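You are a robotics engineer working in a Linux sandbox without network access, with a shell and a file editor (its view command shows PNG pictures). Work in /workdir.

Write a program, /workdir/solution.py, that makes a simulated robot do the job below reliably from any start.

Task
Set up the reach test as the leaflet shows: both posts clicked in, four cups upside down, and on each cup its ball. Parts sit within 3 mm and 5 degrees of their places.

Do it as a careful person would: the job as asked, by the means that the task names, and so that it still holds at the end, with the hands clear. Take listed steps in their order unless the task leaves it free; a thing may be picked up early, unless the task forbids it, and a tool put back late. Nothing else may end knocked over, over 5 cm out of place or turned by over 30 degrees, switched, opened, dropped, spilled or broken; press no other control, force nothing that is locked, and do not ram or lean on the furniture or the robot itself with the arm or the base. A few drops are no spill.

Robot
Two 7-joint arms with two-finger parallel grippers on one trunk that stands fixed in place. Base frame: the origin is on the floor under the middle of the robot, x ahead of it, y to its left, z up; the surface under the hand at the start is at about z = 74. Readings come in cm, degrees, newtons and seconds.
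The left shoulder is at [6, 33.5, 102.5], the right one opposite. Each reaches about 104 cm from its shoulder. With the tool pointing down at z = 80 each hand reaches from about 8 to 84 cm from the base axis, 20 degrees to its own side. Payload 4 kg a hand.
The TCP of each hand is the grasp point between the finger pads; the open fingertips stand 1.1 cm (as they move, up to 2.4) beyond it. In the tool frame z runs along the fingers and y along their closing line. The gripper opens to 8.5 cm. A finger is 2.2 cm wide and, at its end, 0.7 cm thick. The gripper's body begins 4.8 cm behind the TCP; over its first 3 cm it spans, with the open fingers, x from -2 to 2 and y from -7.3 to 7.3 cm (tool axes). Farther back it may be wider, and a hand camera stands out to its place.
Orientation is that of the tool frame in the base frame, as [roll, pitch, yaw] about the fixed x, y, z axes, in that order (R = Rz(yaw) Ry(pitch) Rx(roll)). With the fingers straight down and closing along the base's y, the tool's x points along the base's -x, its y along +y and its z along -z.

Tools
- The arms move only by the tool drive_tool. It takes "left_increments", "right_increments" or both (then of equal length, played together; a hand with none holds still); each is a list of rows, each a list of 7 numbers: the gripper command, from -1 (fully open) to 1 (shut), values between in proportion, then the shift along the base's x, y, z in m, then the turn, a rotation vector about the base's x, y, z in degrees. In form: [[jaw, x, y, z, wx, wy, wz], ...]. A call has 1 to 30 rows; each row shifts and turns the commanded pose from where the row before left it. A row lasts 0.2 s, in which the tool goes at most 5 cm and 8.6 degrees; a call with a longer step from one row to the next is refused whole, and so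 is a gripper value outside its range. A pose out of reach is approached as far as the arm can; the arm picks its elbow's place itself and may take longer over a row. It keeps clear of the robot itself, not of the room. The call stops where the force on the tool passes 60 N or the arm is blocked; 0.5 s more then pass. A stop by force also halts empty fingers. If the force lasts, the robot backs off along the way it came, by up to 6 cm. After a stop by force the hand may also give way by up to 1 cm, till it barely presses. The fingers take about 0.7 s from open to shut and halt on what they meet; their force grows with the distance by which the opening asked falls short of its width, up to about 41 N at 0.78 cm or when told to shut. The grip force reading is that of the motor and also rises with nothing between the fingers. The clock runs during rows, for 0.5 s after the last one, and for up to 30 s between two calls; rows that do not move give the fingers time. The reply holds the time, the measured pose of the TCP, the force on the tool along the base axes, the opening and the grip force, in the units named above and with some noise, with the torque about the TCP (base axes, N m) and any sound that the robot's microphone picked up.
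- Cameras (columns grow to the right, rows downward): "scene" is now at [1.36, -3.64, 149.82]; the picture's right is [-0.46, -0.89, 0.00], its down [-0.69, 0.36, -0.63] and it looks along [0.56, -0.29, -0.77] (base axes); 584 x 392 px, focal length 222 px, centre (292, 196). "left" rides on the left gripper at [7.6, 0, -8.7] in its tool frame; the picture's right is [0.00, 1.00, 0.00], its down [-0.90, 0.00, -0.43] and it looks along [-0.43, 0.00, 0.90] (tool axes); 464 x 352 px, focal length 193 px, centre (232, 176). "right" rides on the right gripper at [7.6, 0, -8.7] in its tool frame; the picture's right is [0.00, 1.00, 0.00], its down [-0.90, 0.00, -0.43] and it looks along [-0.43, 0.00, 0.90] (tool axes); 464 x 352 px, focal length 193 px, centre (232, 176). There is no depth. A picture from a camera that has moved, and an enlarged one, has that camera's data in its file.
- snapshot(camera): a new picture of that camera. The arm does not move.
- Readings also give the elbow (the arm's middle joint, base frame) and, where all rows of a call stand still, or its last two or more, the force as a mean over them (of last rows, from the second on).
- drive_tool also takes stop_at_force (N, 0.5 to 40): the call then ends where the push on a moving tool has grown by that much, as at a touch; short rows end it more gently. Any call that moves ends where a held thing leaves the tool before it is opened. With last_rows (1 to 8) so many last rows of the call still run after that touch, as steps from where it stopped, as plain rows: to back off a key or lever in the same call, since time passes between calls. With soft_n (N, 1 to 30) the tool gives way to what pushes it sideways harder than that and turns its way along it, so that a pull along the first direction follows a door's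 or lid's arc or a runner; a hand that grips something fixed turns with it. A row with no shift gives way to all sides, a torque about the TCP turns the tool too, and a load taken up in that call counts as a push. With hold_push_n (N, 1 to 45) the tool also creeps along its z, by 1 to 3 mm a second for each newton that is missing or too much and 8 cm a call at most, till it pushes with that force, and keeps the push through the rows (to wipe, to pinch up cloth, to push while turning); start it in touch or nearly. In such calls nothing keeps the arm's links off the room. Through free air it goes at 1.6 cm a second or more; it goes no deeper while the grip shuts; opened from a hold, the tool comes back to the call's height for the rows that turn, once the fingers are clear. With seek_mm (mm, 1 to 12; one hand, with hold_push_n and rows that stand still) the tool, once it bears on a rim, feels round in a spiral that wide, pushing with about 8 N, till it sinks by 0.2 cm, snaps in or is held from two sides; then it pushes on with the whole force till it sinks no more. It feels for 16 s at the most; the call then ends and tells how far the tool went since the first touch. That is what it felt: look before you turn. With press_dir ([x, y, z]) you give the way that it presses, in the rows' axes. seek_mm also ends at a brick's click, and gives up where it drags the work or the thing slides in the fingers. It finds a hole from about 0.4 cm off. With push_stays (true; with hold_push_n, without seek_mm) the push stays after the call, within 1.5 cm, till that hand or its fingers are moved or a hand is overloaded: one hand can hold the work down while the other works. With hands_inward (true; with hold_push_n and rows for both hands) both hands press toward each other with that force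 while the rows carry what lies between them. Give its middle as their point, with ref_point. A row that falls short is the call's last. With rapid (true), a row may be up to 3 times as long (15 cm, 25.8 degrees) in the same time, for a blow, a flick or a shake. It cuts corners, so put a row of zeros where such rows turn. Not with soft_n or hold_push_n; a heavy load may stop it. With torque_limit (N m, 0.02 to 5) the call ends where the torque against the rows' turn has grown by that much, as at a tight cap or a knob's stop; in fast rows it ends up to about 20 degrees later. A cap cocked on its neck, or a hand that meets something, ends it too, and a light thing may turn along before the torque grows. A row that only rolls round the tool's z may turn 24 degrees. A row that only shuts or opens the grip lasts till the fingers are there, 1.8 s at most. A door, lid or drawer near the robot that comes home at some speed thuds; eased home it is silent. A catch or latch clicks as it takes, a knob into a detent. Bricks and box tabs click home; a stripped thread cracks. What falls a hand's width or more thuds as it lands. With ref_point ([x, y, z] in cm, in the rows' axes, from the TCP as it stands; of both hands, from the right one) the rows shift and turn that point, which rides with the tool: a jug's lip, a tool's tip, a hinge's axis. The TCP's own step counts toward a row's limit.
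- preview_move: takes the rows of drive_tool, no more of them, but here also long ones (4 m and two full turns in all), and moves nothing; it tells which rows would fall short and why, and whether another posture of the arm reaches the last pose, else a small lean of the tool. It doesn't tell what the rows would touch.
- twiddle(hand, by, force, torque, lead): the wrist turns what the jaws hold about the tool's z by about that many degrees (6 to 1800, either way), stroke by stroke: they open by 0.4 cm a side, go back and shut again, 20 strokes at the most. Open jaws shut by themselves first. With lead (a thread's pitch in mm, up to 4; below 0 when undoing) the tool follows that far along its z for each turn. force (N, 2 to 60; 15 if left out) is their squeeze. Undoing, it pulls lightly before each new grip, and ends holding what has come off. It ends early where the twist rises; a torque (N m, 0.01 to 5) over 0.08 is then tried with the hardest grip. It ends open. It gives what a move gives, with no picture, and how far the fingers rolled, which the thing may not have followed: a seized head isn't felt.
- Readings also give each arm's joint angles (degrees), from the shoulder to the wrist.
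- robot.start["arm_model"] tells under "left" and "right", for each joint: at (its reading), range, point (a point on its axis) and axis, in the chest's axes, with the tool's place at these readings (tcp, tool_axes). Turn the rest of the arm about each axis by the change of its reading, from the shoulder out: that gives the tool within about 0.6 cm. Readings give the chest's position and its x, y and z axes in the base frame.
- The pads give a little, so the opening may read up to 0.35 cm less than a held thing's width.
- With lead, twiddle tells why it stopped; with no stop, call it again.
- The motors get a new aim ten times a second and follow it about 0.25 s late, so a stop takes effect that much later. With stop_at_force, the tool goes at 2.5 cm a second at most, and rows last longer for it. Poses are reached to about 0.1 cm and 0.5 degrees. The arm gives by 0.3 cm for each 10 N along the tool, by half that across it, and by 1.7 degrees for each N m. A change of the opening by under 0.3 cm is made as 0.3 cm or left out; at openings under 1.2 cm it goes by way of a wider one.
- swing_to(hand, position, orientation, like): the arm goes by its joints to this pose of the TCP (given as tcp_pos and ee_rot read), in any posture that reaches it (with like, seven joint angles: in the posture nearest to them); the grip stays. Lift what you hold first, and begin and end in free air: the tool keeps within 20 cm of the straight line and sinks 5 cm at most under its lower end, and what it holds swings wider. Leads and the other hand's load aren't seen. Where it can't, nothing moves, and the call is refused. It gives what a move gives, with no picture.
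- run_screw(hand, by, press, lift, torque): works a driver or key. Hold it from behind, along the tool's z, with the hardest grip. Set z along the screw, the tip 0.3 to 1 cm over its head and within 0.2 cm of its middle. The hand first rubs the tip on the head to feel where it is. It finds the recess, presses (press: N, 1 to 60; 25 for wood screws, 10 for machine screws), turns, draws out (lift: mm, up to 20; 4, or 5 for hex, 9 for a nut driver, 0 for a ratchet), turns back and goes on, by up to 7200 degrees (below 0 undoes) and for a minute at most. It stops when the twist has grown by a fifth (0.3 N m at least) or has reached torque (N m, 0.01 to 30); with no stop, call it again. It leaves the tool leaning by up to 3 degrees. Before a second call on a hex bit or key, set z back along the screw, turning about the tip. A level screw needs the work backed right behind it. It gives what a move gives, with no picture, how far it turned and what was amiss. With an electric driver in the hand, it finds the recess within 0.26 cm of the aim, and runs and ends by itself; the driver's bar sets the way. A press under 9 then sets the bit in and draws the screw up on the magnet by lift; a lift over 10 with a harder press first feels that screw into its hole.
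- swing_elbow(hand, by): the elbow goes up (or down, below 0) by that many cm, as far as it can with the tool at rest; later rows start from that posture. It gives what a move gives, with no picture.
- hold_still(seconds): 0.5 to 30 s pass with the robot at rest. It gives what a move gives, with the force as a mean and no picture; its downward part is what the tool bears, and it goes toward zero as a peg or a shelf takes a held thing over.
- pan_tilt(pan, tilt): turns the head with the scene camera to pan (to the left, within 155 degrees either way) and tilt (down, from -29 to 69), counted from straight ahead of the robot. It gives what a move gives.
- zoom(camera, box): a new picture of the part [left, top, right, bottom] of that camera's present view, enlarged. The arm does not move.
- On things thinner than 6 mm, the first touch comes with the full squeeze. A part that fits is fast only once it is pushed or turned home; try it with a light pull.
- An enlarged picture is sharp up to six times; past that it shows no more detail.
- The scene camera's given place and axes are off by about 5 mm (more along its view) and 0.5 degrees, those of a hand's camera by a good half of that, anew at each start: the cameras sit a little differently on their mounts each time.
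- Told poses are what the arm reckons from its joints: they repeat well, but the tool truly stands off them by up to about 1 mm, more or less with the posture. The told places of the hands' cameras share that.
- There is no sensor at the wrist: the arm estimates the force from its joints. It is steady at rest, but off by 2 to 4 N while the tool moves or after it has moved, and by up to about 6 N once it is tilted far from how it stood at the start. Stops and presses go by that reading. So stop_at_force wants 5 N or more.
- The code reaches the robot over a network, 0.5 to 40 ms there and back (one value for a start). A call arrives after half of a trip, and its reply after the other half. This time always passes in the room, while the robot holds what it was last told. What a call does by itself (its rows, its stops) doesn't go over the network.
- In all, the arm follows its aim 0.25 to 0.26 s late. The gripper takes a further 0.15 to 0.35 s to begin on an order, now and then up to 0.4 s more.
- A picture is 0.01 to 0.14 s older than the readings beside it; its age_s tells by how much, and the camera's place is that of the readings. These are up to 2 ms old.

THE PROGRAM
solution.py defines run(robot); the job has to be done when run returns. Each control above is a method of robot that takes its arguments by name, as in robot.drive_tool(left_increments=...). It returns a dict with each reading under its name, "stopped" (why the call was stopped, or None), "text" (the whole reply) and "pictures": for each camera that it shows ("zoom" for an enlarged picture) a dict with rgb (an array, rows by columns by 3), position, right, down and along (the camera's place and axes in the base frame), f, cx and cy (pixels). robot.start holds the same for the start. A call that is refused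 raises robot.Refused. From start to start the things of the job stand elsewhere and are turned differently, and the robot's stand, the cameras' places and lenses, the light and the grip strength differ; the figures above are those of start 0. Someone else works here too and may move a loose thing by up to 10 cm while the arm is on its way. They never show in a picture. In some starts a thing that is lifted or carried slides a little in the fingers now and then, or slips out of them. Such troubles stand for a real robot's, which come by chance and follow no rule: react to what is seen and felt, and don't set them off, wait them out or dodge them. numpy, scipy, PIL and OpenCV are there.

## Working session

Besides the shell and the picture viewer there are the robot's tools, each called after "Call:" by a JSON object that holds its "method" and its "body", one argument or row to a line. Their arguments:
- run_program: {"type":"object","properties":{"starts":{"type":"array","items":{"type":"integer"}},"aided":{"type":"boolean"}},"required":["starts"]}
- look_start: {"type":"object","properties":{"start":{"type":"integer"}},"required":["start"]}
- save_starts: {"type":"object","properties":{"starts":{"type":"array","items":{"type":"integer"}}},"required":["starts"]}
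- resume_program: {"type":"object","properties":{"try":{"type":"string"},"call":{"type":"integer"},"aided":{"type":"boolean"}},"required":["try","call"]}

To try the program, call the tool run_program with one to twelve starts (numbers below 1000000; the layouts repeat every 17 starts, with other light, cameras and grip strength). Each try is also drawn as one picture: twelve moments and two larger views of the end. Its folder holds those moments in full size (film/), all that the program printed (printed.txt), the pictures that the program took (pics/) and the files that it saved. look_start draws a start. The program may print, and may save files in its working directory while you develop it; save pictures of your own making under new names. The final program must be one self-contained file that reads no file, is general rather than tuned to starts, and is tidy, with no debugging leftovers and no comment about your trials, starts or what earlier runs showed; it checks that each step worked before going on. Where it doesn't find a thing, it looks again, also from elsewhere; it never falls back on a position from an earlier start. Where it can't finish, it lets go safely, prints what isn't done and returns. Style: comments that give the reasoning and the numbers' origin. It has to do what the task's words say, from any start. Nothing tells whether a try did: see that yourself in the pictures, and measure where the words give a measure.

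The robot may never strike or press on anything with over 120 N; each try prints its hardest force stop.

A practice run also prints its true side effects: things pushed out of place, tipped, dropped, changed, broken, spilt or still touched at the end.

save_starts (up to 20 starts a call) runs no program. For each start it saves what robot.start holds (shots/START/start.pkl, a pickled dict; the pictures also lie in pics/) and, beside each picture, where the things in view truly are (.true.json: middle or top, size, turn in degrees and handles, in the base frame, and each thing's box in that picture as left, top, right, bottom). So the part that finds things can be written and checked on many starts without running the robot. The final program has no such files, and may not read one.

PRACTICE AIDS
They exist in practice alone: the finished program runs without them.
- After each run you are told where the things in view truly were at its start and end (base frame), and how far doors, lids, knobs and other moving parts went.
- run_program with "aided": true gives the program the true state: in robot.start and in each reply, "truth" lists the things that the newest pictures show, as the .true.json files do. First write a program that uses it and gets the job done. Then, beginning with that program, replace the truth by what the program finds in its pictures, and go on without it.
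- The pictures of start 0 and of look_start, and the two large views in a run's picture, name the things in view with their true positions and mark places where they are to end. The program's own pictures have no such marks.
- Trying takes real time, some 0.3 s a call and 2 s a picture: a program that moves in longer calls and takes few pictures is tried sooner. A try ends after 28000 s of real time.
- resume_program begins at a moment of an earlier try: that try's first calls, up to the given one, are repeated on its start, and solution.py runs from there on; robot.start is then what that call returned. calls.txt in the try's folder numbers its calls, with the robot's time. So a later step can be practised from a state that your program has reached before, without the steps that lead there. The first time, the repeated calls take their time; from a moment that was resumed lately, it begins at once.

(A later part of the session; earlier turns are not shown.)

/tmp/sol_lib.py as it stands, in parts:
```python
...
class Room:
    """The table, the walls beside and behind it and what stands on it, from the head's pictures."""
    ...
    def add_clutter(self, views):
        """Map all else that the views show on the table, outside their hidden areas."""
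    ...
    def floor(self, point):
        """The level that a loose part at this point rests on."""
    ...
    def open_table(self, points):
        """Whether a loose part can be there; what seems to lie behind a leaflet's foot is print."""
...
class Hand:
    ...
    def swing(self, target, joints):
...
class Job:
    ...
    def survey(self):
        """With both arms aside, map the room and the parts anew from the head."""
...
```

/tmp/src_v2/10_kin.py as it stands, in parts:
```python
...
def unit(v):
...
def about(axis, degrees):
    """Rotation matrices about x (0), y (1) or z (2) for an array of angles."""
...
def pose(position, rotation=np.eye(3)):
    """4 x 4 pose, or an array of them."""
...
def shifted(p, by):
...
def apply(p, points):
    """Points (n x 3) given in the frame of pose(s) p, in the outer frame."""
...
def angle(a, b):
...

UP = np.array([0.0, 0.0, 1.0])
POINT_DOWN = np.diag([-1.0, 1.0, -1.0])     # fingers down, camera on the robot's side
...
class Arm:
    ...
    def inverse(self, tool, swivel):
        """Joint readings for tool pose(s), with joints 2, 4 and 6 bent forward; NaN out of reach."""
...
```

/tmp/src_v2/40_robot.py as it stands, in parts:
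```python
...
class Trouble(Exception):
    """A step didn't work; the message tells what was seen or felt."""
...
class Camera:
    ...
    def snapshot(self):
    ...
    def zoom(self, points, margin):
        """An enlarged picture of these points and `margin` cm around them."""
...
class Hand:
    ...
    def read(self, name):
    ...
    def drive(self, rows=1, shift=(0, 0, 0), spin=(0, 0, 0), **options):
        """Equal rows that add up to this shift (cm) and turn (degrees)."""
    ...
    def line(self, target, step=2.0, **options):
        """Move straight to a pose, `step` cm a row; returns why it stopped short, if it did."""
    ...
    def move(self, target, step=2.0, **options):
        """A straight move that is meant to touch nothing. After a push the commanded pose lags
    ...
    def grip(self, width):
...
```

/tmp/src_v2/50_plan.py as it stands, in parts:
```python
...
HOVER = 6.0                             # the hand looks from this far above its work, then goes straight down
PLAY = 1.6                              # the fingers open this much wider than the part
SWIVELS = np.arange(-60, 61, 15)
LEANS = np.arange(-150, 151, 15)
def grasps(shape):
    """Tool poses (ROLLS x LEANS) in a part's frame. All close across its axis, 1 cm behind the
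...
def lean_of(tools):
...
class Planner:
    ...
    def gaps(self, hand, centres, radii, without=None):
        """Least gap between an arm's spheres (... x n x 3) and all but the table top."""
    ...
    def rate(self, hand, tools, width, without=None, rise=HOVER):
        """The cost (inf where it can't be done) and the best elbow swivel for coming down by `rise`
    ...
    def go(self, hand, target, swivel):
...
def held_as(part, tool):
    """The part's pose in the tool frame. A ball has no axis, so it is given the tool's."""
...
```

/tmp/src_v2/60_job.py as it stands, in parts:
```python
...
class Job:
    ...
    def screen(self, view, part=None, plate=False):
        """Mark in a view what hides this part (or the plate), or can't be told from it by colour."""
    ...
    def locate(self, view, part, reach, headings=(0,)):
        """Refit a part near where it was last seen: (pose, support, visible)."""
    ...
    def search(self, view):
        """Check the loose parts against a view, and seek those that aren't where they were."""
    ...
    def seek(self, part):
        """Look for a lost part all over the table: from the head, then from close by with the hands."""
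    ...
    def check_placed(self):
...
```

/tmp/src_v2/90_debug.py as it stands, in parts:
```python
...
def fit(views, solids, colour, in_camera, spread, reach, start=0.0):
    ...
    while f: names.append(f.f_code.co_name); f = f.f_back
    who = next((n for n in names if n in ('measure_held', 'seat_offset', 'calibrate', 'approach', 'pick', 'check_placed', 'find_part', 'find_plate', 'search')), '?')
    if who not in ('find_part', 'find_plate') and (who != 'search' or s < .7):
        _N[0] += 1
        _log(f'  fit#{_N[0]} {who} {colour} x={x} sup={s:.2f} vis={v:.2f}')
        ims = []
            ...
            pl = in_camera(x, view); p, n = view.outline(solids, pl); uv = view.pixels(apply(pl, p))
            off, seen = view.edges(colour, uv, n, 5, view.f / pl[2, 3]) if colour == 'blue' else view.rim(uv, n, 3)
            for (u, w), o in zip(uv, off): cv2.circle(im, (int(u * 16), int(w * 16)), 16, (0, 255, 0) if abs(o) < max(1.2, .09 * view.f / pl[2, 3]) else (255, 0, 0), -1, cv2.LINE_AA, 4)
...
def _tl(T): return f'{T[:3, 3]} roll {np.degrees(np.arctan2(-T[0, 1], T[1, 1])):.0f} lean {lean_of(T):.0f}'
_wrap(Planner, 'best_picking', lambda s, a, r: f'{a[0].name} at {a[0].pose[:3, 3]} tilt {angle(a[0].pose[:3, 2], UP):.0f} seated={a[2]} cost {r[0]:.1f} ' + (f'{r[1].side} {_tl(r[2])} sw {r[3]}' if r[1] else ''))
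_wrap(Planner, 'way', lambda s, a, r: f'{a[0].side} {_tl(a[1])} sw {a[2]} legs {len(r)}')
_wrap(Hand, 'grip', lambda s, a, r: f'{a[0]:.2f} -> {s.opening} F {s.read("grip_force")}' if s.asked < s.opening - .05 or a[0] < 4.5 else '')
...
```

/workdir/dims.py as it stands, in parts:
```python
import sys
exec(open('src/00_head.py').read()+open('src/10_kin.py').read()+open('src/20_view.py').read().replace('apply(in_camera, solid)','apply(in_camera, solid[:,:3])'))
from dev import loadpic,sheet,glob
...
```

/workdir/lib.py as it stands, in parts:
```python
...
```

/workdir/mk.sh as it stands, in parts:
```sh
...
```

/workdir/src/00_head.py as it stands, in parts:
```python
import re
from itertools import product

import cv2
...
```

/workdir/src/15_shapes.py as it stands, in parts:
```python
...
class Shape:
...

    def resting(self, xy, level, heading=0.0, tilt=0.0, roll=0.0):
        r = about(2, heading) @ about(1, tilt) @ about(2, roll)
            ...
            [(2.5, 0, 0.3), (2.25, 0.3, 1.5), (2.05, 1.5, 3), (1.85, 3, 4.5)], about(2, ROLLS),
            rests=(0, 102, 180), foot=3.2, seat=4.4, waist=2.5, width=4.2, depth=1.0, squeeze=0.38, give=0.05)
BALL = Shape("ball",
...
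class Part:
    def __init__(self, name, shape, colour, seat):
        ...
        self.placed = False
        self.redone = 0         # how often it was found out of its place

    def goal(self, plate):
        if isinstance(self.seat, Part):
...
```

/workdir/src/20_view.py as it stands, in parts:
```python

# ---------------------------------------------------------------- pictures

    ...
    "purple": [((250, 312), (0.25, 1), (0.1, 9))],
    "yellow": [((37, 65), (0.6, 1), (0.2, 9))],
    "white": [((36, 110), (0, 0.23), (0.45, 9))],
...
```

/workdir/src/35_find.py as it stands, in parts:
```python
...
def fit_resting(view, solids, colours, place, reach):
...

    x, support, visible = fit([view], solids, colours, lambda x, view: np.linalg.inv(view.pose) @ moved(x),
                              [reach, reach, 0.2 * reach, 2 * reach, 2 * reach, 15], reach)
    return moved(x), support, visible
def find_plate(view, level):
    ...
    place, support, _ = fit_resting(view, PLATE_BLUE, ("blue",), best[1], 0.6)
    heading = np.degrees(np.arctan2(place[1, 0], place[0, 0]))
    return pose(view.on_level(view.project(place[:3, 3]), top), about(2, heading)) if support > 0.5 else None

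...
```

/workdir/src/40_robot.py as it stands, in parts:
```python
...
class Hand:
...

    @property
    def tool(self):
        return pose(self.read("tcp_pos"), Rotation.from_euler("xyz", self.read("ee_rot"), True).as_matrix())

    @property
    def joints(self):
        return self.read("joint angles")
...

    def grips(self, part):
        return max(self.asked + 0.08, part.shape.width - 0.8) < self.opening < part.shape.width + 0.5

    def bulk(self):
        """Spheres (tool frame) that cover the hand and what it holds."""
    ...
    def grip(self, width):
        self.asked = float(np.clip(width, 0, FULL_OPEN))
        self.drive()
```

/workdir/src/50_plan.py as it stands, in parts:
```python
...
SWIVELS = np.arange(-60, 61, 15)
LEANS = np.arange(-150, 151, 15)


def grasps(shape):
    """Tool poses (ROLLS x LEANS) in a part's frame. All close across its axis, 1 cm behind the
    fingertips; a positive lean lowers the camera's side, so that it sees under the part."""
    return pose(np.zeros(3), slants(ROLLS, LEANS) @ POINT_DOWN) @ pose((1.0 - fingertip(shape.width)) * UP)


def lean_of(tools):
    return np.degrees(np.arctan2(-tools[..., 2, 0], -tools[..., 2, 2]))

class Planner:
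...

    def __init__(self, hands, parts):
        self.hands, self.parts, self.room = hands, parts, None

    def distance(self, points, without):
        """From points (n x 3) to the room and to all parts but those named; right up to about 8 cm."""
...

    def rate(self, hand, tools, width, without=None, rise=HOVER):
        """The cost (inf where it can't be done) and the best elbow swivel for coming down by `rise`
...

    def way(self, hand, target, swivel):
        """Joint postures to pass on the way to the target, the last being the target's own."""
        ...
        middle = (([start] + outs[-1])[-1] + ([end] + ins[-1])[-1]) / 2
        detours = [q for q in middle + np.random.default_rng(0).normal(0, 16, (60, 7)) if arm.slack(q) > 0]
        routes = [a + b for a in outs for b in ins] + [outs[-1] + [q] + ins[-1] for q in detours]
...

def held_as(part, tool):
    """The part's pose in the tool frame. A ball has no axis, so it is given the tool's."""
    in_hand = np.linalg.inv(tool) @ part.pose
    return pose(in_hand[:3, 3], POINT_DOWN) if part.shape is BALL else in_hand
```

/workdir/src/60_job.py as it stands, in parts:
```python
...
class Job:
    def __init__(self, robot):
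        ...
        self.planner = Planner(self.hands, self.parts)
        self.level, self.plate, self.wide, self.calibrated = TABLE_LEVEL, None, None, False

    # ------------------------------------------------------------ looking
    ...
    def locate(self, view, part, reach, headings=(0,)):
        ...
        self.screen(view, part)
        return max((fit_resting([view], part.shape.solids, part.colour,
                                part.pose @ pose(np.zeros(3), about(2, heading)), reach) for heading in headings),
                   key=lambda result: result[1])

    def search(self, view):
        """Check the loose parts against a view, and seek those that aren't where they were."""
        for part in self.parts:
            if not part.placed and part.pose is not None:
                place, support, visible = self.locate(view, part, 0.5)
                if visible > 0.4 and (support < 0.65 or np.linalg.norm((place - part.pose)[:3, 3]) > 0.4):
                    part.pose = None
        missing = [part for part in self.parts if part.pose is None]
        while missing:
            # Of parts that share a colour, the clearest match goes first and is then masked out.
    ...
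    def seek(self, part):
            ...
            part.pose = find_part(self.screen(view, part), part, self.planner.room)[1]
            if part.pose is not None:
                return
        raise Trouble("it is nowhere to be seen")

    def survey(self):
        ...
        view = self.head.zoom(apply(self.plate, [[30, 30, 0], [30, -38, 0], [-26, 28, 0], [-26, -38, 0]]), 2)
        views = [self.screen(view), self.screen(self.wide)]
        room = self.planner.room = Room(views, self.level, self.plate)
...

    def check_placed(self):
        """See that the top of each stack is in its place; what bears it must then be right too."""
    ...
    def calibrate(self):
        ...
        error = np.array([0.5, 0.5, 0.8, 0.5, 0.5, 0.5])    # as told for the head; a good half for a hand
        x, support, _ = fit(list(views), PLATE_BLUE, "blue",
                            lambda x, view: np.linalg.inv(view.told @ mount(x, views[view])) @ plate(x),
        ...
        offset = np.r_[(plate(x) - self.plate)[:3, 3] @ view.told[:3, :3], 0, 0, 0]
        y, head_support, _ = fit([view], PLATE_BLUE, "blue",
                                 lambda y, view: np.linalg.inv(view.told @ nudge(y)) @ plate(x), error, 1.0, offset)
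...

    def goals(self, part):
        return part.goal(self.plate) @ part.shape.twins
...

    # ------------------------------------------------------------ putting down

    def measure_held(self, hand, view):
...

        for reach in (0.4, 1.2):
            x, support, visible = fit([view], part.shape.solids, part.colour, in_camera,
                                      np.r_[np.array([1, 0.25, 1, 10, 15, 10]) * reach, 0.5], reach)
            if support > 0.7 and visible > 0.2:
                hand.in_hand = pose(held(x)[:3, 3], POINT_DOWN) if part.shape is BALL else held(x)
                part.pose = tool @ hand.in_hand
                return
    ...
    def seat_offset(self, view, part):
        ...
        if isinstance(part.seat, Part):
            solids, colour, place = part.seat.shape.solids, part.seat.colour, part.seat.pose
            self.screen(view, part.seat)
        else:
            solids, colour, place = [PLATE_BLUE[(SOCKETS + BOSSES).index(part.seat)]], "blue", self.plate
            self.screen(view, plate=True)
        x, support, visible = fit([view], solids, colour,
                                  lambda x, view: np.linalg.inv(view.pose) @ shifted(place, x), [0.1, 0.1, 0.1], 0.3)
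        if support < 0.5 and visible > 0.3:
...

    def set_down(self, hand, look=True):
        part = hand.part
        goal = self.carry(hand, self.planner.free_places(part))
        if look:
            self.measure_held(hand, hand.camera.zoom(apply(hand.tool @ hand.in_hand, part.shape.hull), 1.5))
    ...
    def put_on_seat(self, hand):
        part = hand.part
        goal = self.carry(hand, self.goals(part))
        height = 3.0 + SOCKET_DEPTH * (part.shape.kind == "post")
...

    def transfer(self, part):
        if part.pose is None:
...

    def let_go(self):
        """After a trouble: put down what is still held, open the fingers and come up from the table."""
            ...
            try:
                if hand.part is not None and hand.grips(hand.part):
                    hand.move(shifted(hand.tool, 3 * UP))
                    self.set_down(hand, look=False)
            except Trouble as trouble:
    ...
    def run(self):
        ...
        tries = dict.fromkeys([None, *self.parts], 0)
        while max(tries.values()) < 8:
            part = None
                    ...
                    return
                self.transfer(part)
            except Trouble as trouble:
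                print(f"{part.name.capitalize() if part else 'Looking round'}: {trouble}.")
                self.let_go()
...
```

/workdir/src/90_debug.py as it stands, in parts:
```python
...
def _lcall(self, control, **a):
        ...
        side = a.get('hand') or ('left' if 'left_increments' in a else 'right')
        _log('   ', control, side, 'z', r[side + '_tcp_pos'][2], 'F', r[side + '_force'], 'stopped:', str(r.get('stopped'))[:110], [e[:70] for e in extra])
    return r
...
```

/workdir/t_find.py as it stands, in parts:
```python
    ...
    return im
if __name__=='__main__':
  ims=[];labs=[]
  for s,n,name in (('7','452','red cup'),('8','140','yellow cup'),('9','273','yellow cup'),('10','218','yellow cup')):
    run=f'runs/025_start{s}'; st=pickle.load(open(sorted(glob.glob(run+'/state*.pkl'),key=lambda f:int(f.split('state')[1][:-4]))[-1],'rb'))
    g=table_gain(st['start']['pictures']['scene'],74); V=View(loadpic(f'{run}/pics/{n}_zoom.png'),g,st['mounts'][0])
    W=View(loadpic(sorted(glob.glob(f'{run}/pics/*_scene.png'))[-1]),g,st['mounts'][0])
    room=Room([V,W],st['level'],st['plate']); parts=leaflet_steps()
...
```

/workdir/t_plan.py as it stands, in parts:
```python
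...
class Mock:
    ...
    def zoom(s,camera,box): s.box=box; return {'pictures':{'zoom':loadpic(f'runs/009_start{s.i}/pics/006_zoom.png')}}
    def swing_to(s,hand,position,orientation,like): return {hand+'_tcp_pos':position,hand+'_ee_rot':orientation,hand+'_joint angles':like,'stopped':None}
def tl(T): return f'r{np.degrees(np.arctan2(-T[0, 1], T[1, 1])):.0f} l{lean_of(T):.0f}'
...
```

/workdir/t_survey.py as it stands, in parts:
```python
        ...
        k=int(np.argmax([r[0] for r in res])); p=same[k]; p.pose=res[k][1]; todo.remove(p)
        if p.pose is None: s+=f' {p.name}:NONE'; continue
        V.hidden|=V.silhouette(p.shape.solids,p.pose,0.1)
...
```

View /workdir/v/a.png

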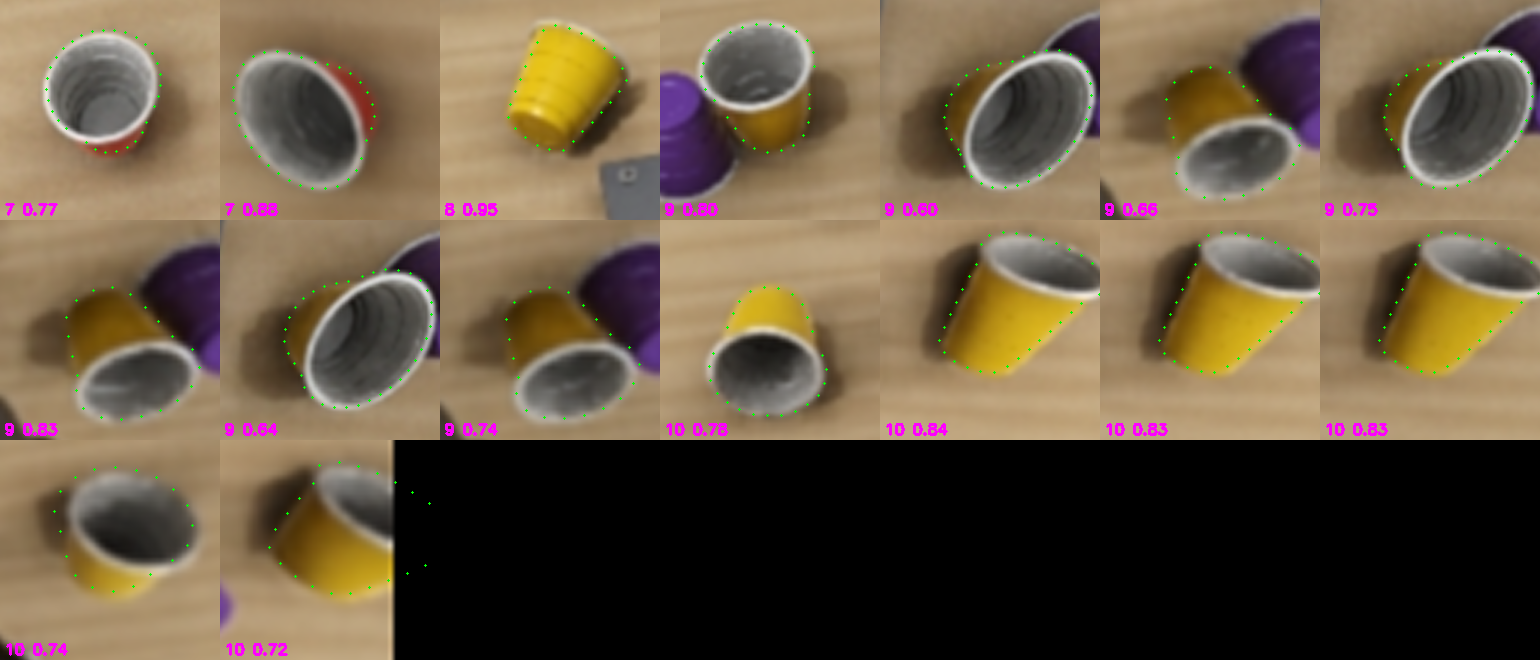

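```bash
cd /workdir && python - <<'E'
from ed import *
sub('20_view.py','''    "yellow": [((37, 65), (0.6, 1), (0.2, 9))],''','''    "yellow": [((37, 65), (0.6, 1), (0.2, 9)), ((30, 65), (0.8, 1), (0.2, 9))],''')
block('50_plan.py','def grasps(','def lean_of','''def grasps(shape):
    """Tool poses (ROLLS x LEANS) in a part's frame. All close across its axis; a positive lean
    lowers the camera's side, so that it sees under the part."""
    points = np.where(np.abs(LEANS) > 110, shape.waist, 0)[:, None] * UP
    return pose(points, slants(ROLLS, LEANS) @ POINT_DOWN) @ pose((shape.depth - fingertip(shape.width)) * UP)


''')
sub('50_plan.py','''    def __init__(self, hands, parts):
        self.hands, self.parts, self.room = hands, parts, None
''','''    def __init__(self, hands, parts):
        self.hands, self.parts, self.room, self.plate = hands, parts, None, None
        self.random = np.random.default_rng(0)
''' .replace(', self.plate = hands, parts, None, None',' = hands, parts, None'))
block('50_plan.py','    def rate(','    def way(','''    def rate(self, hand, tools, width, without=None, rise=HOVER, play=PLAY):
        """The cost (inf where it can't be done) and the best elbow swivel for coming down by `rise`
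        to each tool pose, and working the fingers there round something this wide. An easy one
        costs about 2."""
        cost = np.full((len(tools), len(SWIVELS)), np.inf)
        lean = lean_of(tools)
        # Coming straight down needs a level closing line; a joint near its end throws the elbow about.
        some = np.flatnonzero((np.abs(tools[:, 2, 1]) < 0.2) & (lean > -50) & (lean < 70))
        q = hand.arm.inverse(np.stack([tools[some], shifted(tools[some], rise * UP)])[:, :, None], SWIVELS)
        slack = hand.arm.slack(q).min(0) * (np.abs(q[1] - q[0]).max(-1) < 30)
        usable = slack.max(1) > 10
        if usable.any():
            some, q, slack = some[usable], np.nan_to_num(q[:, usable]), slack[usable]
            bulk = np.unique(np.r_[hand_spheres(width), hand_spheres(width + play)], axis=0)
            centres = apply(tools[some], bulk[:, :3])
            hand_gap = np.min([self.gaps(hand, centres + up * UP, bulk[:, 3], without)
                               for up in np.linspace(0, rise, 4)], 0)
            hand_gap[(centres[..., 2] - bulk[:, 3]).min(1) < self.room.level + 0.25] = 0
            arm_gap = self.gaps(hand, *arm_spheres(hand.arm, q)).min(0)
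            sight = apply(tools[some], np.linspace(CAMERA[:3, 3], 0, 6)[1:-1])
            blind = self.gaps(hand, sight, 1.0, without) < 0
            with np.errstate(divide="ignore"):
                cost[some] = ((2 / np.maximum(hand_gap - 0.1, 0) + ((lean[some] - 30) / 35) ** 2 + 5 * blind)[:, None]
                              + 4 / np.maximum(arm_gap - 0.7, 0) + 8 / np.maximum(slack - 10, 0)
                              + (SWIVELS / 60) ** 2)
        return cost.min(1), SWIVELS[cost.argmin(1)]

    def best_placing(self, hand, part, in_hand, goals):
        """(cost, goal pose, swivel) for the easiest of the goals, with the part held like this."""
        cost, swivel = self.rate(hand, goals.poses @ np.linalg.inv(in_hand), part.shape.width, part)
        k = (cost + goals.onward).argmin()
        return (cost + goals.onward)[k], goals.poses[k], swivel[k]

    def best_picking(self, part, place, goals):
        """The easiest grasp that gets the part from this place to one of the goals."""
        best = Grasp(np.inf, None, None, None, goals)
        tools = place @ grasps(part.shape)
        for hand in self.hands:
            cost, swivel = (a.reshape(tools.shape[:2]) for a in
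                            self.rate(hand, tools.reshape(-1, 4, 4), part.shape.width, part))
            cost += part.troubles * self.random.uniform(0, 2, cost.shape)   # don't repeat what failed
            if goals.seated and part.shape.kind == "post":
                cost[:, LEANS < 25] = np.inf        # the disc would hide the peg from the camera
            for k in sorted(zip(cost.argmin(0), range(len(LEANS))), key=cost.__getitem__):
                if cost[k] < best.cost:
                    total = cost[k] + self.best_placing(hand, part, part.shape.held(place, tools[k]), goals)[0]
                    if total < best.cost:
                        best = Grasp(total, hand, tools[k], swivel[k], goals)
        return best

    def seat(self, part):
        return Goals(part.goal(self.room.plate) @ part.shape.twins, 0.0, True)

    def free_places(self, part):
        """Where on the bare table the part can be let go, to stand or to lie with its top toward the
        robot. It may be let go 25 degrees askew: a cup topples from 48, a post on its disc from 70."""
        shape, level = part.shape, self.room.level
        spots = np.array([[x, y, level + 1] for x in range(32, 60, 2) for y in range(-32, 31, 2)])
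        space = np.where(self.room.open_table(spots), self.distance(spots, [part]), 0)
        crowding = np.maximum(8 - space, 0) + np.linalg.norm(spots[:, :2] - [44, -5], axis=1) / 10
        rolls, spheres = pose(np.zeros(3), about(2, ROLLS)), shape.spheres()
        poses, onward = [], []

        def offer(places, cost):
            places = np.array([place for place in places if self.clearance(part, place, spheres) > 2]).reshape(-1, 4, 4)
            poses.append((places[:, None] @ (shape.twins if shape is BALL else rolls)).reshape(-1, 4, 4))
            onward.append(np.full(len(poses[-1]), min(cost, 40)))

        for _ in range(4):
            spot = spots[crowding.argmin()]
            crowding[np.linalg.norm(spots - spot, axis=1) < 9] = np.inf
            if shape is not TALL_POST:      # on its 2 cm peg that would tip too easily
                standing = shape.resting(spot, level)
                cost = self.best_picking(part, standing, self.seat(part)).cost
                offer([standing], cost)
                if shape is CUP:
                    offer([shape.resting(spot, level, heading, 25) for heading in ROLLS], cost + 1)
            after = Goals(poses[-1], onward[-1], False) if shape is CUP else self.seat(part)
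            for tilt, heading in product(shape.rests[1:2], range(120, 241, 30)):
                middle = spot + (shape.foot - 3) * about(2, heading)[:, 0]
                lying = [shape.resting(middle, level, heading, tilt + askew) for askew in (0, 25)]
                cost = self.best_picking(part, lying[0], after).cost if len(after.poses) else np.inf
                offer(lying[:1], cost)
                offer(lying[1:], cost + 1)
        if not sum(map(len, poses)):
            raise Trouble("no free place on the table")
        return Goals(np.concatenate(poses), np.concatenate(onward), False)

    def clearance(self, part, place, spheres):
        return (self.distance(apply(place, spheres[:, :3]), [part]) - spheres[:, 3]).min()

    def best_shove(self, part):
        """The easiest way to push a part into the open with the shut fingers: a Grasp whose tool
        pose is behind the part, and how far to push from there."""
        hull, spheres = apply(part.pose, part.shape.hull), part.shape.spheres()
        middle, fingers = (hull.min(0) + hull.max(0)) / 2, hand_spheres(0)
        turns = slants(ROLLS, (-30, -15, 0, 15, 30, 45)) @ POINT_DOWN
        best = (Grasp(np.inf, None, None, None, None), None)
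        for roll, sign in product(range(len(ROLLS)), (1, -1)):
            way = sign * turns[roll, 0, :, 1]       # along the closing line, with a finger's flat back
            # The tips, 0.7 cm thick, start 0.7 cm behind the part and pass over the 1.2 cm plate.
            start = middle - way * (((middle - hull) @ way).max() + 1.4)
            start[2] = self.room.floor(middle) + 1.55
            tools = pose(start, turns[roll]) @ pose(-fingertip(0) * UP)
            tools[:, 2, 3] += start[2] - (apply(tools, fingers[:, :3])[..., 2] - fingers[:, 3]).min(1)
            for hand in self.hands:
                cost, swivel = self.rate(hand, tools, 0, play=0)
                for length in np.arange(2, 13, 2) if np.isfinite(cost.min()) else ():
                    cost = np.maximum(cost, self.rate(hand, shifted(tools, length * way), 0, part, play=0)[0])
                    if self.clearance(part, shifted(part.pose, length * way + 0.5 * UP), spheres) < 0:
                        break
                    end = np.array([[*(middle + length * way)[:2], self.room.level + 0.6]])
                    space = np.where(self.room.open_table(end + 8 * way), self.distance(end, [part]), 0)[0]
                    total = cost.min() + 3 * max(7 - space, 0) + length / 4 + part.troubles * self.random.uniform(0, 2)
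                    if length > 2 and total < best[0].cost:
                        best = (Grasp(total, hand, tools[cost.argmin()], swivel[cost.argmin()], None), length * way)
        return best

''')
block('50_plan.py','\n\ndef held_as(',None,'')
sub('50_plan.py','''LEANS = np.arange(-150, 151, 15)
''','''LEANS = np.arange(-150, 151, 15)

# Poses for a part, the cost of getting on from each to its seat, and whether they are that seat.
Goals = namedtuple("Goals", "poses onward seated")
Grasp = namedtuple("Grasp", "cost hand tool swivel goals")
''')
sub('50_plan.py','''np.random.default_rng(0).normal(0, 16, (60, 7))''','''self.random.normal(0, 16, (60, 7))''')
sub('00_head.py','import re\n','import re\nfrom collections import namedtuple\n')
sub('15_shapes.py','''    def resting(''','''    def held(self, place, tool):
        """Its pose in the tool frame. A ball has no axis, so it is given the tool's."""
        in_hand = np.linalg.inv(tool) @ place
        return pose(in_hand[:3, 3], POINT_DOWN) if self.kind == "ball" else in_hand

    def resting(''')
sub('15_shapes.py','''        self.redone = 0         # how often it was found out of its place
''','''        self.redone = 0         # how often it was found out of its place
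        self.troubles = 0       # how often a step with it failed
''')
# ---------------- robot
block('40_robot.py','    def grips(self, part):','    def bulk(','''    @property
    def grips(self):
        """Whether something keeps the fingers apart."""
        return self.opening > max(self.asked + 0.08, 1.5)

''')
sub('40_robot.py','''        self.asked = float(np.clip(width, 0, FULL_OPEN))
        self.drive()''','''        self.asked = float(np.clip(width, 0, FULL_OPEN))
        self.drive()

    def take(self, part):
        """Close the fingers on a part. Cups and balls are shells that crack at about 25 N, so they
        first get 5 to 10 N; the gripper's least step, 0.3 cm, then adds 6 to 11 N."""
        shape, in_hand = part.shape, part.shape.held(part.pose, self.tool)
        self.grip(shape.span(in_hand) - shape.squeeze if shape.squeeze else 0)
        if shape.squeeze and self.grips and self.read("grip_force") < 10.5:
            self.grip(self.asked - 0.31)
        if not self.grips:
            raise Trouble(f"the fingers closed to {self.opening:.1f} cm")
        self.part, self.in_hand = part, in_hand''')
# ---------------- job
sub('60_job.py','''        return max((fit_resting([view], part.shape.solids, part.colour,
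                                part.pose @ pose(np.zeros(3), about(2, heading)), reach) for heading in headings),
                   key=lambda result: result[1])
''','''        return max((fit_resting(view, *part.look(part.pose, view), part.pose @ pose(np.zeros(3), about(2, heading)), reach)
                    for heading in headings), key=lambda result: result[1])
''')
sub('60_job.py','''        missing = [part for part in self.parts if part.pose is None]
        while missing:''','''        for part in self.parts:
            if part.pose is None and self.calibrated and (not isinstance(part.seat, Part) or part.seat.placed):
                part.pose = part.goal(self.plate)       # it may have fallen onto its seat
                place, support, visible = self.locate(view, part, 0.6)
                part.pose = place if support > 0.75 and visible > 0.5 else None
        missing = [part for part in self.parts if part.pose is None]
        while missing:''')
sub('60_job.py','''            if part.pose is not None:
                return
        raise Trouble("it is nowhere to be seen")''','''            if part.pose is not None:
                self.account_for([part])
                return
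        raise Trouble("it is nowhere to be seen")''')
block('60_job.py','        views = [self.screen(view), self.screen(self.wide)]','    def check_placed','''        self.overviews = [self.screen(view), self.screen(self.wide)]
        self.planner.room = Room(self.overviews, self.level, self.plate)
        self.check_placed()
        self.search(view)
        for view in self.overviews:
            self.screen(view).hidden |= view.silhouette([PLATE_SLAB, *PLATE_BLUE], self.plate, 0.7)
        self.account_for([part for part in self.parts if part.pose is not None])

    def account_for(self, parts):
        """Whatever else the head's views show on the table is an obstacle."""
        for view, part in product(self.overviews, parts):
            view.hidden |= view.silhouette([part.shape.hull], part.pose, 0.7)
        self.planner.room.add_clutter(self.overviews)

''')
sub('60_job.py','''        self.level, self.plate, self.wide, self.calibrated = TABLE_LEVEL, None, None, False
''','''        self.level, self.plate, self.calibrated = TABLE_LEVEL, None, False
        self.wide, self.overviews = None, []
''')
sub('60_job.py','fit(list(views), PLATE_BLUE, "blue",','fit(list(views), PLATE_BLUE, ("blue",),')
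sub('60_job.py','fit([view], PLATE_BLUE, "blue",','fit([view], PLATE_BLUE, ("blue",),')
block('60_job.py','    def goals(self, part):','    # ------------------------------------------------------------ putting down','''    def choose(self, part, aside):
        """The grasp for taking the part to its seat or, where that is easier, by way of a free place."""
        options = [] if aside else [self.planner.best_picking(part, part.pose, self.planner.seat(part))]
        if aside or options[0].cost > 15:       # easy ones cost about 5; gaps of 2 or 3 mm bring it to 15
            options.append(self.planner.best_picking(part, part.pose, self.planner.free_places(part)))
        return min(options, key=lambda grasp: grasp.cost + 3 * (not grasp.goals.seated))

    def hover(self, grasp, opening):
        self.park(self.hands[self.hands[0] is grasp.hand])
        grasp.hand.grip(opening)
        self.planner.go(grasp.hand, shifted(grasp.tool, HOVER * UP), grasp.swivel)

    def follow(self, hand, part, tool):
        """Look at the part from above the tool pose, and return that pose corrected; or None if the
        part is found too far off for that."""
        before = part.pose
        upright = abs(before[2, 2]) > 0.9
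        # From the head, a standing post's disc hides how its peg is turned.
        headings = (0, 30, -30) if upright and part.shape.kind == "post" else (0,)
        view = hand.camera.zoom(apply(before, part.shape.hull), 2)
        part.pose, support, visible = self.locate(view, part, 0.8, headings)
        if support < 0.55 or visible < 0.3:
            part.pose = None
            part.pose = find_part(self.screen(hand.camera.snapshot(), part), part, self.planner.room)[1]
            if part.pose is None:
                raise Trouble("it is no longer where it was")
        elif np.linalg.norm((part.pose - before)[:3, 3]) < 0.7:
            spin = np.eye(3) if upright or part.shape is BALL else about(2, turn_about_up(before, part.pose))
            return pose(part.pose[:3, 3] + spin @ (tool - before)[:3, 3], spin @ tool[:3, :3])
        self.account_for([part])
        return None

    def pick(self, hand, part, tool):
        hand.move(shifted(tool, HOVER * UP))
        hand.move(tool, stop_at_force=8)
        place, support, visible = self.locate(hand.camera.zoom(apply(part.pose, part.shape.hull), 1.5), part, 0.5)
        if visible > 0.25 and (support < 0.5 or np.linalg.norm(place[:3, 3] - part.pose[:3, 3]) > 0.5):
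            raise Trouble("it isn't between the fingers")
        hand.take(part)
        hand.move(shifted(hand.tool, HOVER * UP))

    def shove(self, part):
        """There is no room for the fingers round the part: push it into the open."""
        grasp, push = self.planner.best_shove(part)
        if grasp.hand is None:
            raise Trouble("there is no room to grasp it or to push it free")
        self.hover(grasp, 0)
        grasp.hand.move(grasp.tool, stop_at_force=8)
        grasp.hand.line(shifted(grasp.tool, push), stop_at_force=8)
        part.pose = None
        grasp.hand.move(shifted(grasp.hand.tool, -0.7 * unit(push)))
        grasp.hand.move(shifted(grasp.hand.tool, HOVER * UP))

''')
sub('60_job.py','''        for reach in (0.4, 1.2):
            x, support, visible = fit([view], part.shape.solids, part.colour, in_camera,''','''        for reach in (0.4, 1.2):
            x, support, visible = fit([view], *part.look(part.pose, view), in_camera,''')
sub('60_job.py','''                hand.in_hand = pose(held(x)[:3, 3], POINT_DOWN) if part.shape is BALL else held(x)
''','''                hand.in_hand = part.shape.held(held(x), np.eye(4))
''')
sub('60_job.py','''            solids, colour, place = part.seat.shape.solids, part.seat.colour, part.seat.pose
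''','''            solids, colours, place = part.seat.shape.solids, alike(part.seat.colour), part.seat.pose
''')
sub('60_job.py','''            solids, colour, place = [PLATE_BLUE[(SOCKETS + BOSSES).index(part.seat)]], "blue", self.plate''','''            solids, colours, place = [PLATE_BLUE[(SOCKETS + BOSSES).index(part.seat)]], ("blue",), self.plate''')
sub('60_job.py','fit([view], solids, colour,\n','fit([view], solids, colours,\n')
sub('60_job.py','''    def set_down(self, hand, look=True):
        part = hand.part
        goal = self.carry(hand, self.planner.free_places(part))
''','''    def set_down(self, hand, goals, look=True):
        part = hand.part
        goal = self.carry(hand, goals)
''')
sub('60_job.py','goal = self.carry(hand, self.goals(part))','goal = self.carry(hand, self.planner.seat(part))')
block('60_job.py','    def transfer(self, part):','    def let_go(','''    def transfer(self, part, aside):
        """Bring the part one move nearer to its seat, or set it aside."""
        if part.pose is None:
            self.seek(part)
        for _ in range(4):
            grasp = self.choose(part, aside)
            if grasp.cost > 50:
                return self.shove(part)
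            self.hover(grasp, part.shape.width + PLAY)
            tool = self.follow(grasp.hand, part, grasp.tool)
            if tool is not None:
                break
        else:
            raise Trouble("it isn't seen in one place twice")
        if part.shape.kind != "post" and not aside and self.in_place(part, part.pose, 0.12):
            part.placed = True
            return
        self.pick(grasp.hand, part, tool)
        if grasp.goals.seated:
            self.put_on_seat(grasp.hand)
        else:
            self.set_down(grasp.hand, grasp.goals)

    def top_of(self, part):
        """The part itself or, if it bears others, the uppermost of them."""
        for other in self.parts:
            if other.seat is part and other.pose is not None and self.in_place(other, other.pose, 1.5, 30):
                other.placed = False
                return self.top_of(other)
        return part

''')
sub('60_job.py','''                if hand.part is not None and hand.grips(hand.part):
                    hand.move(shifted(hand.tool, 3 * UP))
                    self.set_down(hand, look=False)''','''                if hand.part is not None and hand.grips:
                    hand.move(shifted(hand.tool, 3 * UP))
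                    self.set_down(hand, self.planner.free_places(hand.part), look=False)''')
sub('60_job.py','''                if hand.part is not None and hand.grips(hand.part):
                    hand.line''','''                if hand.part is not None and hand.grips:
                    hand.line''')
sub('60_job.py','''                self.transfer(part)
            except Trouble as trouble:
''','''                top = self.top_of(part)
                self.transfer(top, aside=top is not part)
            except Trouble as trouble:
                if part is not None:
                    part.troubles += 1
''')
sub('60_job.py','while max(tries.values()) < 8:','while max(tries.values()) < 14:')
sub('60_job.py','''about(2, turn_about_up(before, part.pose))''','''about(2, heading_of(part.pose[:3, 2]) - heading_of(before[:3, 2]))''')
sub('10_kin.py','''UP = np.array''','''def heading_of(v):
    return np.degrees(np.arctan2(v[1], v[0]))


UP = np.array''')
sub('35_find.py','''    heading = np.degrees(np.arctan2(place[1, 0], place[0, 0]))
    return pose(view.on_level(view.project(place[:3, 3]), top), about(2, heading)) if support > 0.5 else None''','''    level_place = pose(view.on_level(view.project(place[:3, 3]), top), about(2, heading_of(place[:3, 0])))
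    return level_place if support > 0.5 else None''')
# ---------------- debug
sub('90_debug.py',"'approach', 'pick'","'follow', 'pick'")
sub('90_debug.py',"{who} {colour} x=","{who} {'+'.join(colour)} x=")
sub('90_debug.py',"if colour == 'blue' else","if colour == ('blue',) else")
block('90_debug.py',"_wrap(Planner, 'best_picking'","_wrap(Planner, 'way'",'''_wrap(Job, 'choose', lambda s, a, r: f'{a[0].name} at {a[0].pose[:3, 3]} tilt {angle(a[0].pose[:3, 2], UP):.0f} seated={r.goals.seated} cost {r.cost:.1f} ' + (f'{r.hand.side} {_tl(r.tool)} sw {r.swivel}' if r.hand else ''))
_wrap(Planner, 'best_shove', lambda s, a, r: f'cost {r[0].cost:.1f} ' + (f'{r[0].hand.side} {_tl(r[0].tool)} push {r[1]}' if r[0].hand else ''))
_wrap(Job, 'carry', lambda s, a, r: '' if a[1].seated else f'aside to {r[:3, 3]} tilt {angle(r[:3, 2], UP):.0f} {_tl(a[0].tool)}')
''')
sub('90_debug.py',"if who not in ('find_part', 'find_plate') and (who != 'search' or s < .7):","if who not in ('find_part', 'find_plate', 'search'):")
E
./mk.sh; grep -n "held_as\|self.goals\|\.colour," src/*.py
```

```text
1645 solution.py
src/35_find.py:52:    for colour, area, weight in ((part.colour, wall, 1 - share), ("pale", mouth, share), (part.colour, ring, -1)):
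```

```bash
cd /workdir && cat > t_state.py <<'E'
import sys,time,types
from dev import *
from lib import *
np.set_printoptions(precision=1,suppress=True,linewidth=200)
def tl(T): return f'{T[:3,3]} r{np.degrees(np.arctan2(-T[0, 1], T[1, 1])):.0f} l{lean_of(T):.0f}'
def mock(run,zoom,state=None):
    st=pickle.load(open(f'{run}/state{state}.pkl' if state else sorted(glob.glob(run+'/state*.pkl'),key=lambda f:int(f.split('state')[1][:-4]))[-1],'rb'))
    class R:
        class Refused(Exception): pass
        start=st['start']
        def snapshot(s,camera): return {'pictures':{'scene':loadpic(sorted(glob.glob(f'{run}/pics/*_scene.png'))[-1])}}
        def zoom(s,camera,box): return {'pictures':{'zoom':loadpic(f'{run}/pics/{zoom}_zoom.png')}}
        def swing_to(s,hand,position,orientation,like): return {hand+'_tcp_pos':position,hand+'_ee_rot':orientation,hand+'_joint angles':like,'stopped':None}
    j=Job(R()); j.plate,j.level,j.calibrated=st['plate'],st['level'],True
    for c,m in zip((j.head,j.hands[0].camera,j.hands[1].camera),st['mounts']): c.mount=m
    for p,(a,b) in zip(j.parts,st['parts']): p.pose,p.placed=a,b
    for h in j.hands:
        T=pose([52, 34 * h.outward, 114], about(2, 60 * h.outward) @ POINT_DOWN); h.swing(T,h.arm.inverse(T,0))
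    j.check_placed=lambda:None
    j.survey(); return j
def play(j):
  for p in j.parts:
    if p.placed: continue
    if p.pose is None: print('  ',p.name,'missing'); p.pose,p.placed=p.goal(j.plate),True; continue
    out=f'   {p.name}'
    for k in range(5):
        t=time.time(); g=j.choose(p,False)
        out+=f' | t{angle(p.pose[:3,2],UP):.0f} c{g.cost:.0f}'
        if g.cost>50:
            g,push=j.planner.best_shove(p); out+=f' shove c{g.cost:.0f}'
            if g.hand is None: break
            out+=f' {g.hand.side[0]} {tl(g.tool)} {push} {time.time()-t:.0f}s'; p.pose=shifted(p.pose,push); p.pose[2,3]+=j.planner.room.floor(p.pose[:3,3])-apply(p.pose,p.shape.hull)[:,2].min(); continue
        out+=f' {g.hand.side[0]} l{lean_of(g.tool):.0f}'
        if g.goals.seated: break
        ih=p.shape.held(p.pose,g.tool); goal=j.planner.best_placing(g.hand,p,ih,g.goals)[1]; tilt=angle(goal[:3,2],UP)
        out+=f' w{p.shape.span(ih) if p.shape.squeeze else 0:.2f} -> t{tilt:.0f} {tl(goal@np.linalg.inv(ih))} {time.time()-t:.0f}s'
        p.pose=p.shape.resting(goal[:3,3],j.level,heading_of(goal[:3,2]),0 if tilt<45 else p.shape.rests[1])
    print(out,flush=True); p.pose,p.placed=p.goal(j.plate),True
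if __name__=='__main__':
  for s,n in (('7','452'),('8','140'),('9','273'),('10','218')):
    print(s); play(mock(f'runs/025_start{s}',n))
E
python t_state.py
```

```text
7
   red cup | t180 c14 l l45 w4.62 -> t127 [40.5 -5.7 77.6] r30 l-8 6s | t102 c10 l l-42
   purple cup | t0 c4 l l15
   blue ball | t0 c5 r l30
   pink ball | t0 c5 r l30
   white ball | t0 c8 r l-0
   yellow ball | t0 c5 r l30
8
   yellow cup | t102 cinf shove c5 r [68.8 -7.1 78.2] r-30 l30 [2.  3.5 0. ] 8s | t102 c9 l l-42
   black cup | t0 c4 r l30
   red cup | t0 c4 l l30
   purple cup | t0 c4 r l15
   blue ball | t0 c7 r l15
   pink ball | t0 c5 r l30
   white ball missing
   yellow ball | t0 c5 r l30
9
   yellow cup | t180 c18 r l45 w4.62 -> t127 [ 40.5 -22.3  77.7] r-30 l-8 5s | t102 c11 l l-42
   black cup | t0 c4 l l30
   red cup | t0 c3 l l30
   purple cup | t102 c12 l l33 w4.62 -> t102 [43.   4.6 77.1] r-150 l33 7s | t102 c11 l l-42
   blue ball | t0 c6 r l15
   pink ball | t0 c5 r l30
   white ball | t0 c9 r l0
   yellow ball | t0 c5 r l30
10
   yellow cup | t102 c14 r l33 w4.62 -> t102 [ 41.  -22.6  77.2] r150 l33 5s | t102 c10 l l-42
   black cup | t0 c4 l l30
   red cup | t0 c3 l l30
   purple cup | t102 c12 l l18 w4.20 -> t102 [48.8  8.4 77.3] r-150 l18 6s | t102 c10 l l-42
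   blue ball | t0 c5 r l30
   pink ball | t0 c6 r l30
   white ball | t0 c6 r l30
   yellow ball | t0 c9 r l-0
```

```bash
cd /workdir && python - <<'E'
from ed import *
sub('50_plan.py','''    points = np.where(np.abs(LEANS) > 110, shape.waist, 0)[:, None] * UP
    return pose(points, slants(ROLLS, LEANS) @ POINT_DOWN) @ pose((shape.depth - fingertip(shape.width)) * UP)''','''    steep = (np.abs(LEANS) > 110)[:, None]      # from its lower end, with the tips short of its top
    return (pose(steep * shape.waist * UP, slants(ROLLS, LEANS) @ POINT_DOWN)
            @ pose((shape.depth - 0.5 * steep - fingertip(shape.width)) * UP))''')
sub('15_shapes.py','waist=2.5','waist=3.0')
E
python - <<'E'
from t_state import *
from t_find import overlay
ims=[]
for s,n in (('9','273'),('10','218')):
    run=f'runs/025_start{s}'
    for f in sorted(glob.glob(run+'/state*.pkl'),key=lambda f:int(f.split('state')[1][:-4])):
        a=pickle.load(open(f,'rb'))['parts'][5][0]; print(None if a is None else round(angle(a[:3,2],UP)),end=' ')
    j=mock(run,n); P=j.parts[5]; V=j.overviews[0]; ims.append(overlay(V,P,P.pose)); P.pose=None; j.screen(V,P)
    q,pl=find_part(V,P,j.planner.room); print(q,angle(pl[:3,2],UP)); ims.append(overlay(V,P,pl))
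    up=CUP.resting(pl[:3,3],j.level); c=V.project(up[:3,3]).astype(int); sc,up=slide(V,P,up,np.r_[c-15,30,30]); r=fit_resting(V,*P.look(up,V),up,0.6); print(' up',sc,r[1:], 'lying',slide(V,P,pl,np.r_[c-15,30,30])[0],fit_resting(V,*P.look(pl,V),pl,.6)[1:]); ims.append(overlay(V,P,r[0]))
sheet(ims,6)
E
```

```text
0 0 0 0 0 0 102 102 102 102 102 102 102 0.8741602321041124 0.11113426750633083
 up 0.7435399513230802 (np.float64(1.0), np.float64(0.7692307692307693)) lying 0.7499316414594548 (np.float64(1.0), np.float64(0.7307692307692307))
102 102 102 102 102 102 102 102 102 102 102 0.93439712704778 0.09064073865173543
 up 0.8687943262411347 (np.float64(1.0), np.float64(1.0)) lying 0.861664712778429 (np.float64(1.0), np.float64(1.0))
```

View /workdir/v/a.png

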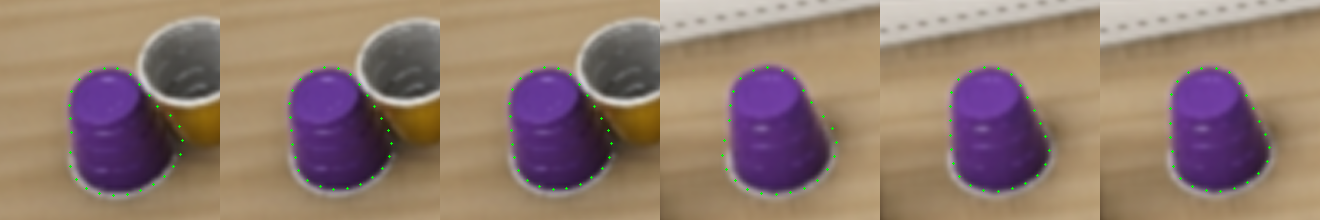

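```bash
cd /workdir && ./mk.sh && echo 025_start7/state151.pkl > resume.txt; ls runs/025_start7/state151.pkl runs/025_start9/state149.pkl runs/025_start10/state99.pkl runs/025_start12/state121.pkl
```

```text
1646 solution.py
runs/025_start10/state99.pkl
runs/025_start12/state121.pkl
runs/025_start7/state151.pkl
runs/025_start9/state149.pkl
```

Call:
{"method": "resume_program", "body": {
  "try": "025_start7",
  "call": 151
}}

```text
start 7: the program ran to its end; ended at 1337 s after 518 calls; force stops 0; side effects: wt cup low is still touched; picture: runs/034_start7/film.png
truly, at the start (base frame, cm): target cup middle [40.2, 3.6, 76.2], turned 91.0 degrees; target ball middle [53.8, -24.1, 76.0], turned -7.0 degrees; target cup middle [68.1, 10.7, 76.2], turned 95.0 degrees; target ball middle [37.5, -30.4, 76.0], turned 56.0 degrees; target cup middle [59.4, 10.7, 76.2], turned 77.0 degrees; target ball middle [52.5, -38.8, 76.0], turned -86.0 degrees; target cup middle [46.0, 11.6, 76.2], turned 112.0 degrees; target ball middle [69.3, -41.0, 76.0], turned -128.0 degrees; short post middle [64.8, -6.1, 76.6], turned -34.0 degrees; tall post middle [69.8, -20.4, 75.9], turned 77.0 degrees; gripper finger middle [49.1, 28.9, 75.8], turned -90.0 degrees; gripper finger middle [53.9, 28.9, 75.8], turned -90.0 degrees; finger stand middle [51.5, 29.5, 74.7], turned -90.0 degrees; joint pin middle [49.0, 38.5, 74.8], turned -90.0 degrees; ball holder middle [59.0, -30.5, 74.5], turned -90.0 degrees; joint pin middle [49.0, 43.5, 74.8], turned -90.0 degrees
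truly, at the end (base frame, cm): target cup middle [17.2, 2.6, 75.5], turned -174.0 degrees; target ball middle [53.8, -24.1, 76.0], turned -7.0 degrees; target cup middle [59.4, -8.5, 81.8], turned 13.0 degrees; target ball middle [37.5, -30.4, 76.0], turned 56.0 degrees; target cup middle [59.4, 10.7, 76.2], turned 77.0 degrees; target ball middle [52.5, -38.8, 76.0], turned -86.0 degrees; target cup middle [59.4, -18.9, 85.2], turned -175.0 degrees; target ball middle [69.3, -41.0, 76.0], turned -128.0 degrees; short post middle [59.4, -8.4, 77.8], turned -90.0 degrees; tall post middle [59.4, -18.8, 79.5], turned 91.0 degrees; joint pin middle [49.0, 43.5, 74.8], turned -90.0 degrees; joint pin middle [49.0, 38.5, 74.8], turned -90.0 degrees; small servo middle [48.0, 48.5, 75.2], turned -90.0 degrees; gripper finger middle [49.1, 28.9, 75.8], turned -90.0 degrees; gripper finger middle [53.9, 28.9, 75.8], turned -90.0 degrees; finger stand middle [51.5, 29.5, 74.7], turned -90.0 degrees
up=0.92 vis=1.00
[631 1256s]   fit#34 check_placed yellow x=[-0.    0.   -0.    0.04  0.02 -1.45] sup=0.94 vis=1.00
[631 1256s] survey missing ['red cup'] (1.2)
[639 1256s] way right [ 65.92 -10.    99.83] roll -0 lean 15 sw -15 legs 1 (0.0)
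[641 1260s] way right [36.06 -8.94 99.83] roll -15 lean 15 sw -30 legs 1 (0.0)
[643 1264s] way right [ 65.92 -36.    99.83] roll -0 lean 15 sw 45 legs 4 (0.0)
[648 1278s] way right [ 42.73 -36.   100.01] roll -0 lean -0 sw 30 legs 1 (0.0)
[650 1280s] way right [ 52.   -34.   114.05] roll -60 lean -0 sw 0 legs 5 (0.0)
[655 1298s] way left [65.92 16.   99.83] roll -0 lean 15 sw 30 legs 1 (0.0)
[657 1300s] way left [35.92 16.   99.83] roll -0 lean 15 sw 45 legs 1 (0.0)
[659 1304s] way left [65.92 42.   99.83] roll -0 lean 15 sw -30 legs 4 (0.0)
[664 1319s] way left [35.92 42.   99.83] roll -0 lean 15 sw 45 legs 4 (0.0)
Red cup: it is nowhere to be seen.
Not done: red cup, purple cup, blue ball, pink ball, white ball, yellow ball
[669 1337s] placed 4
```

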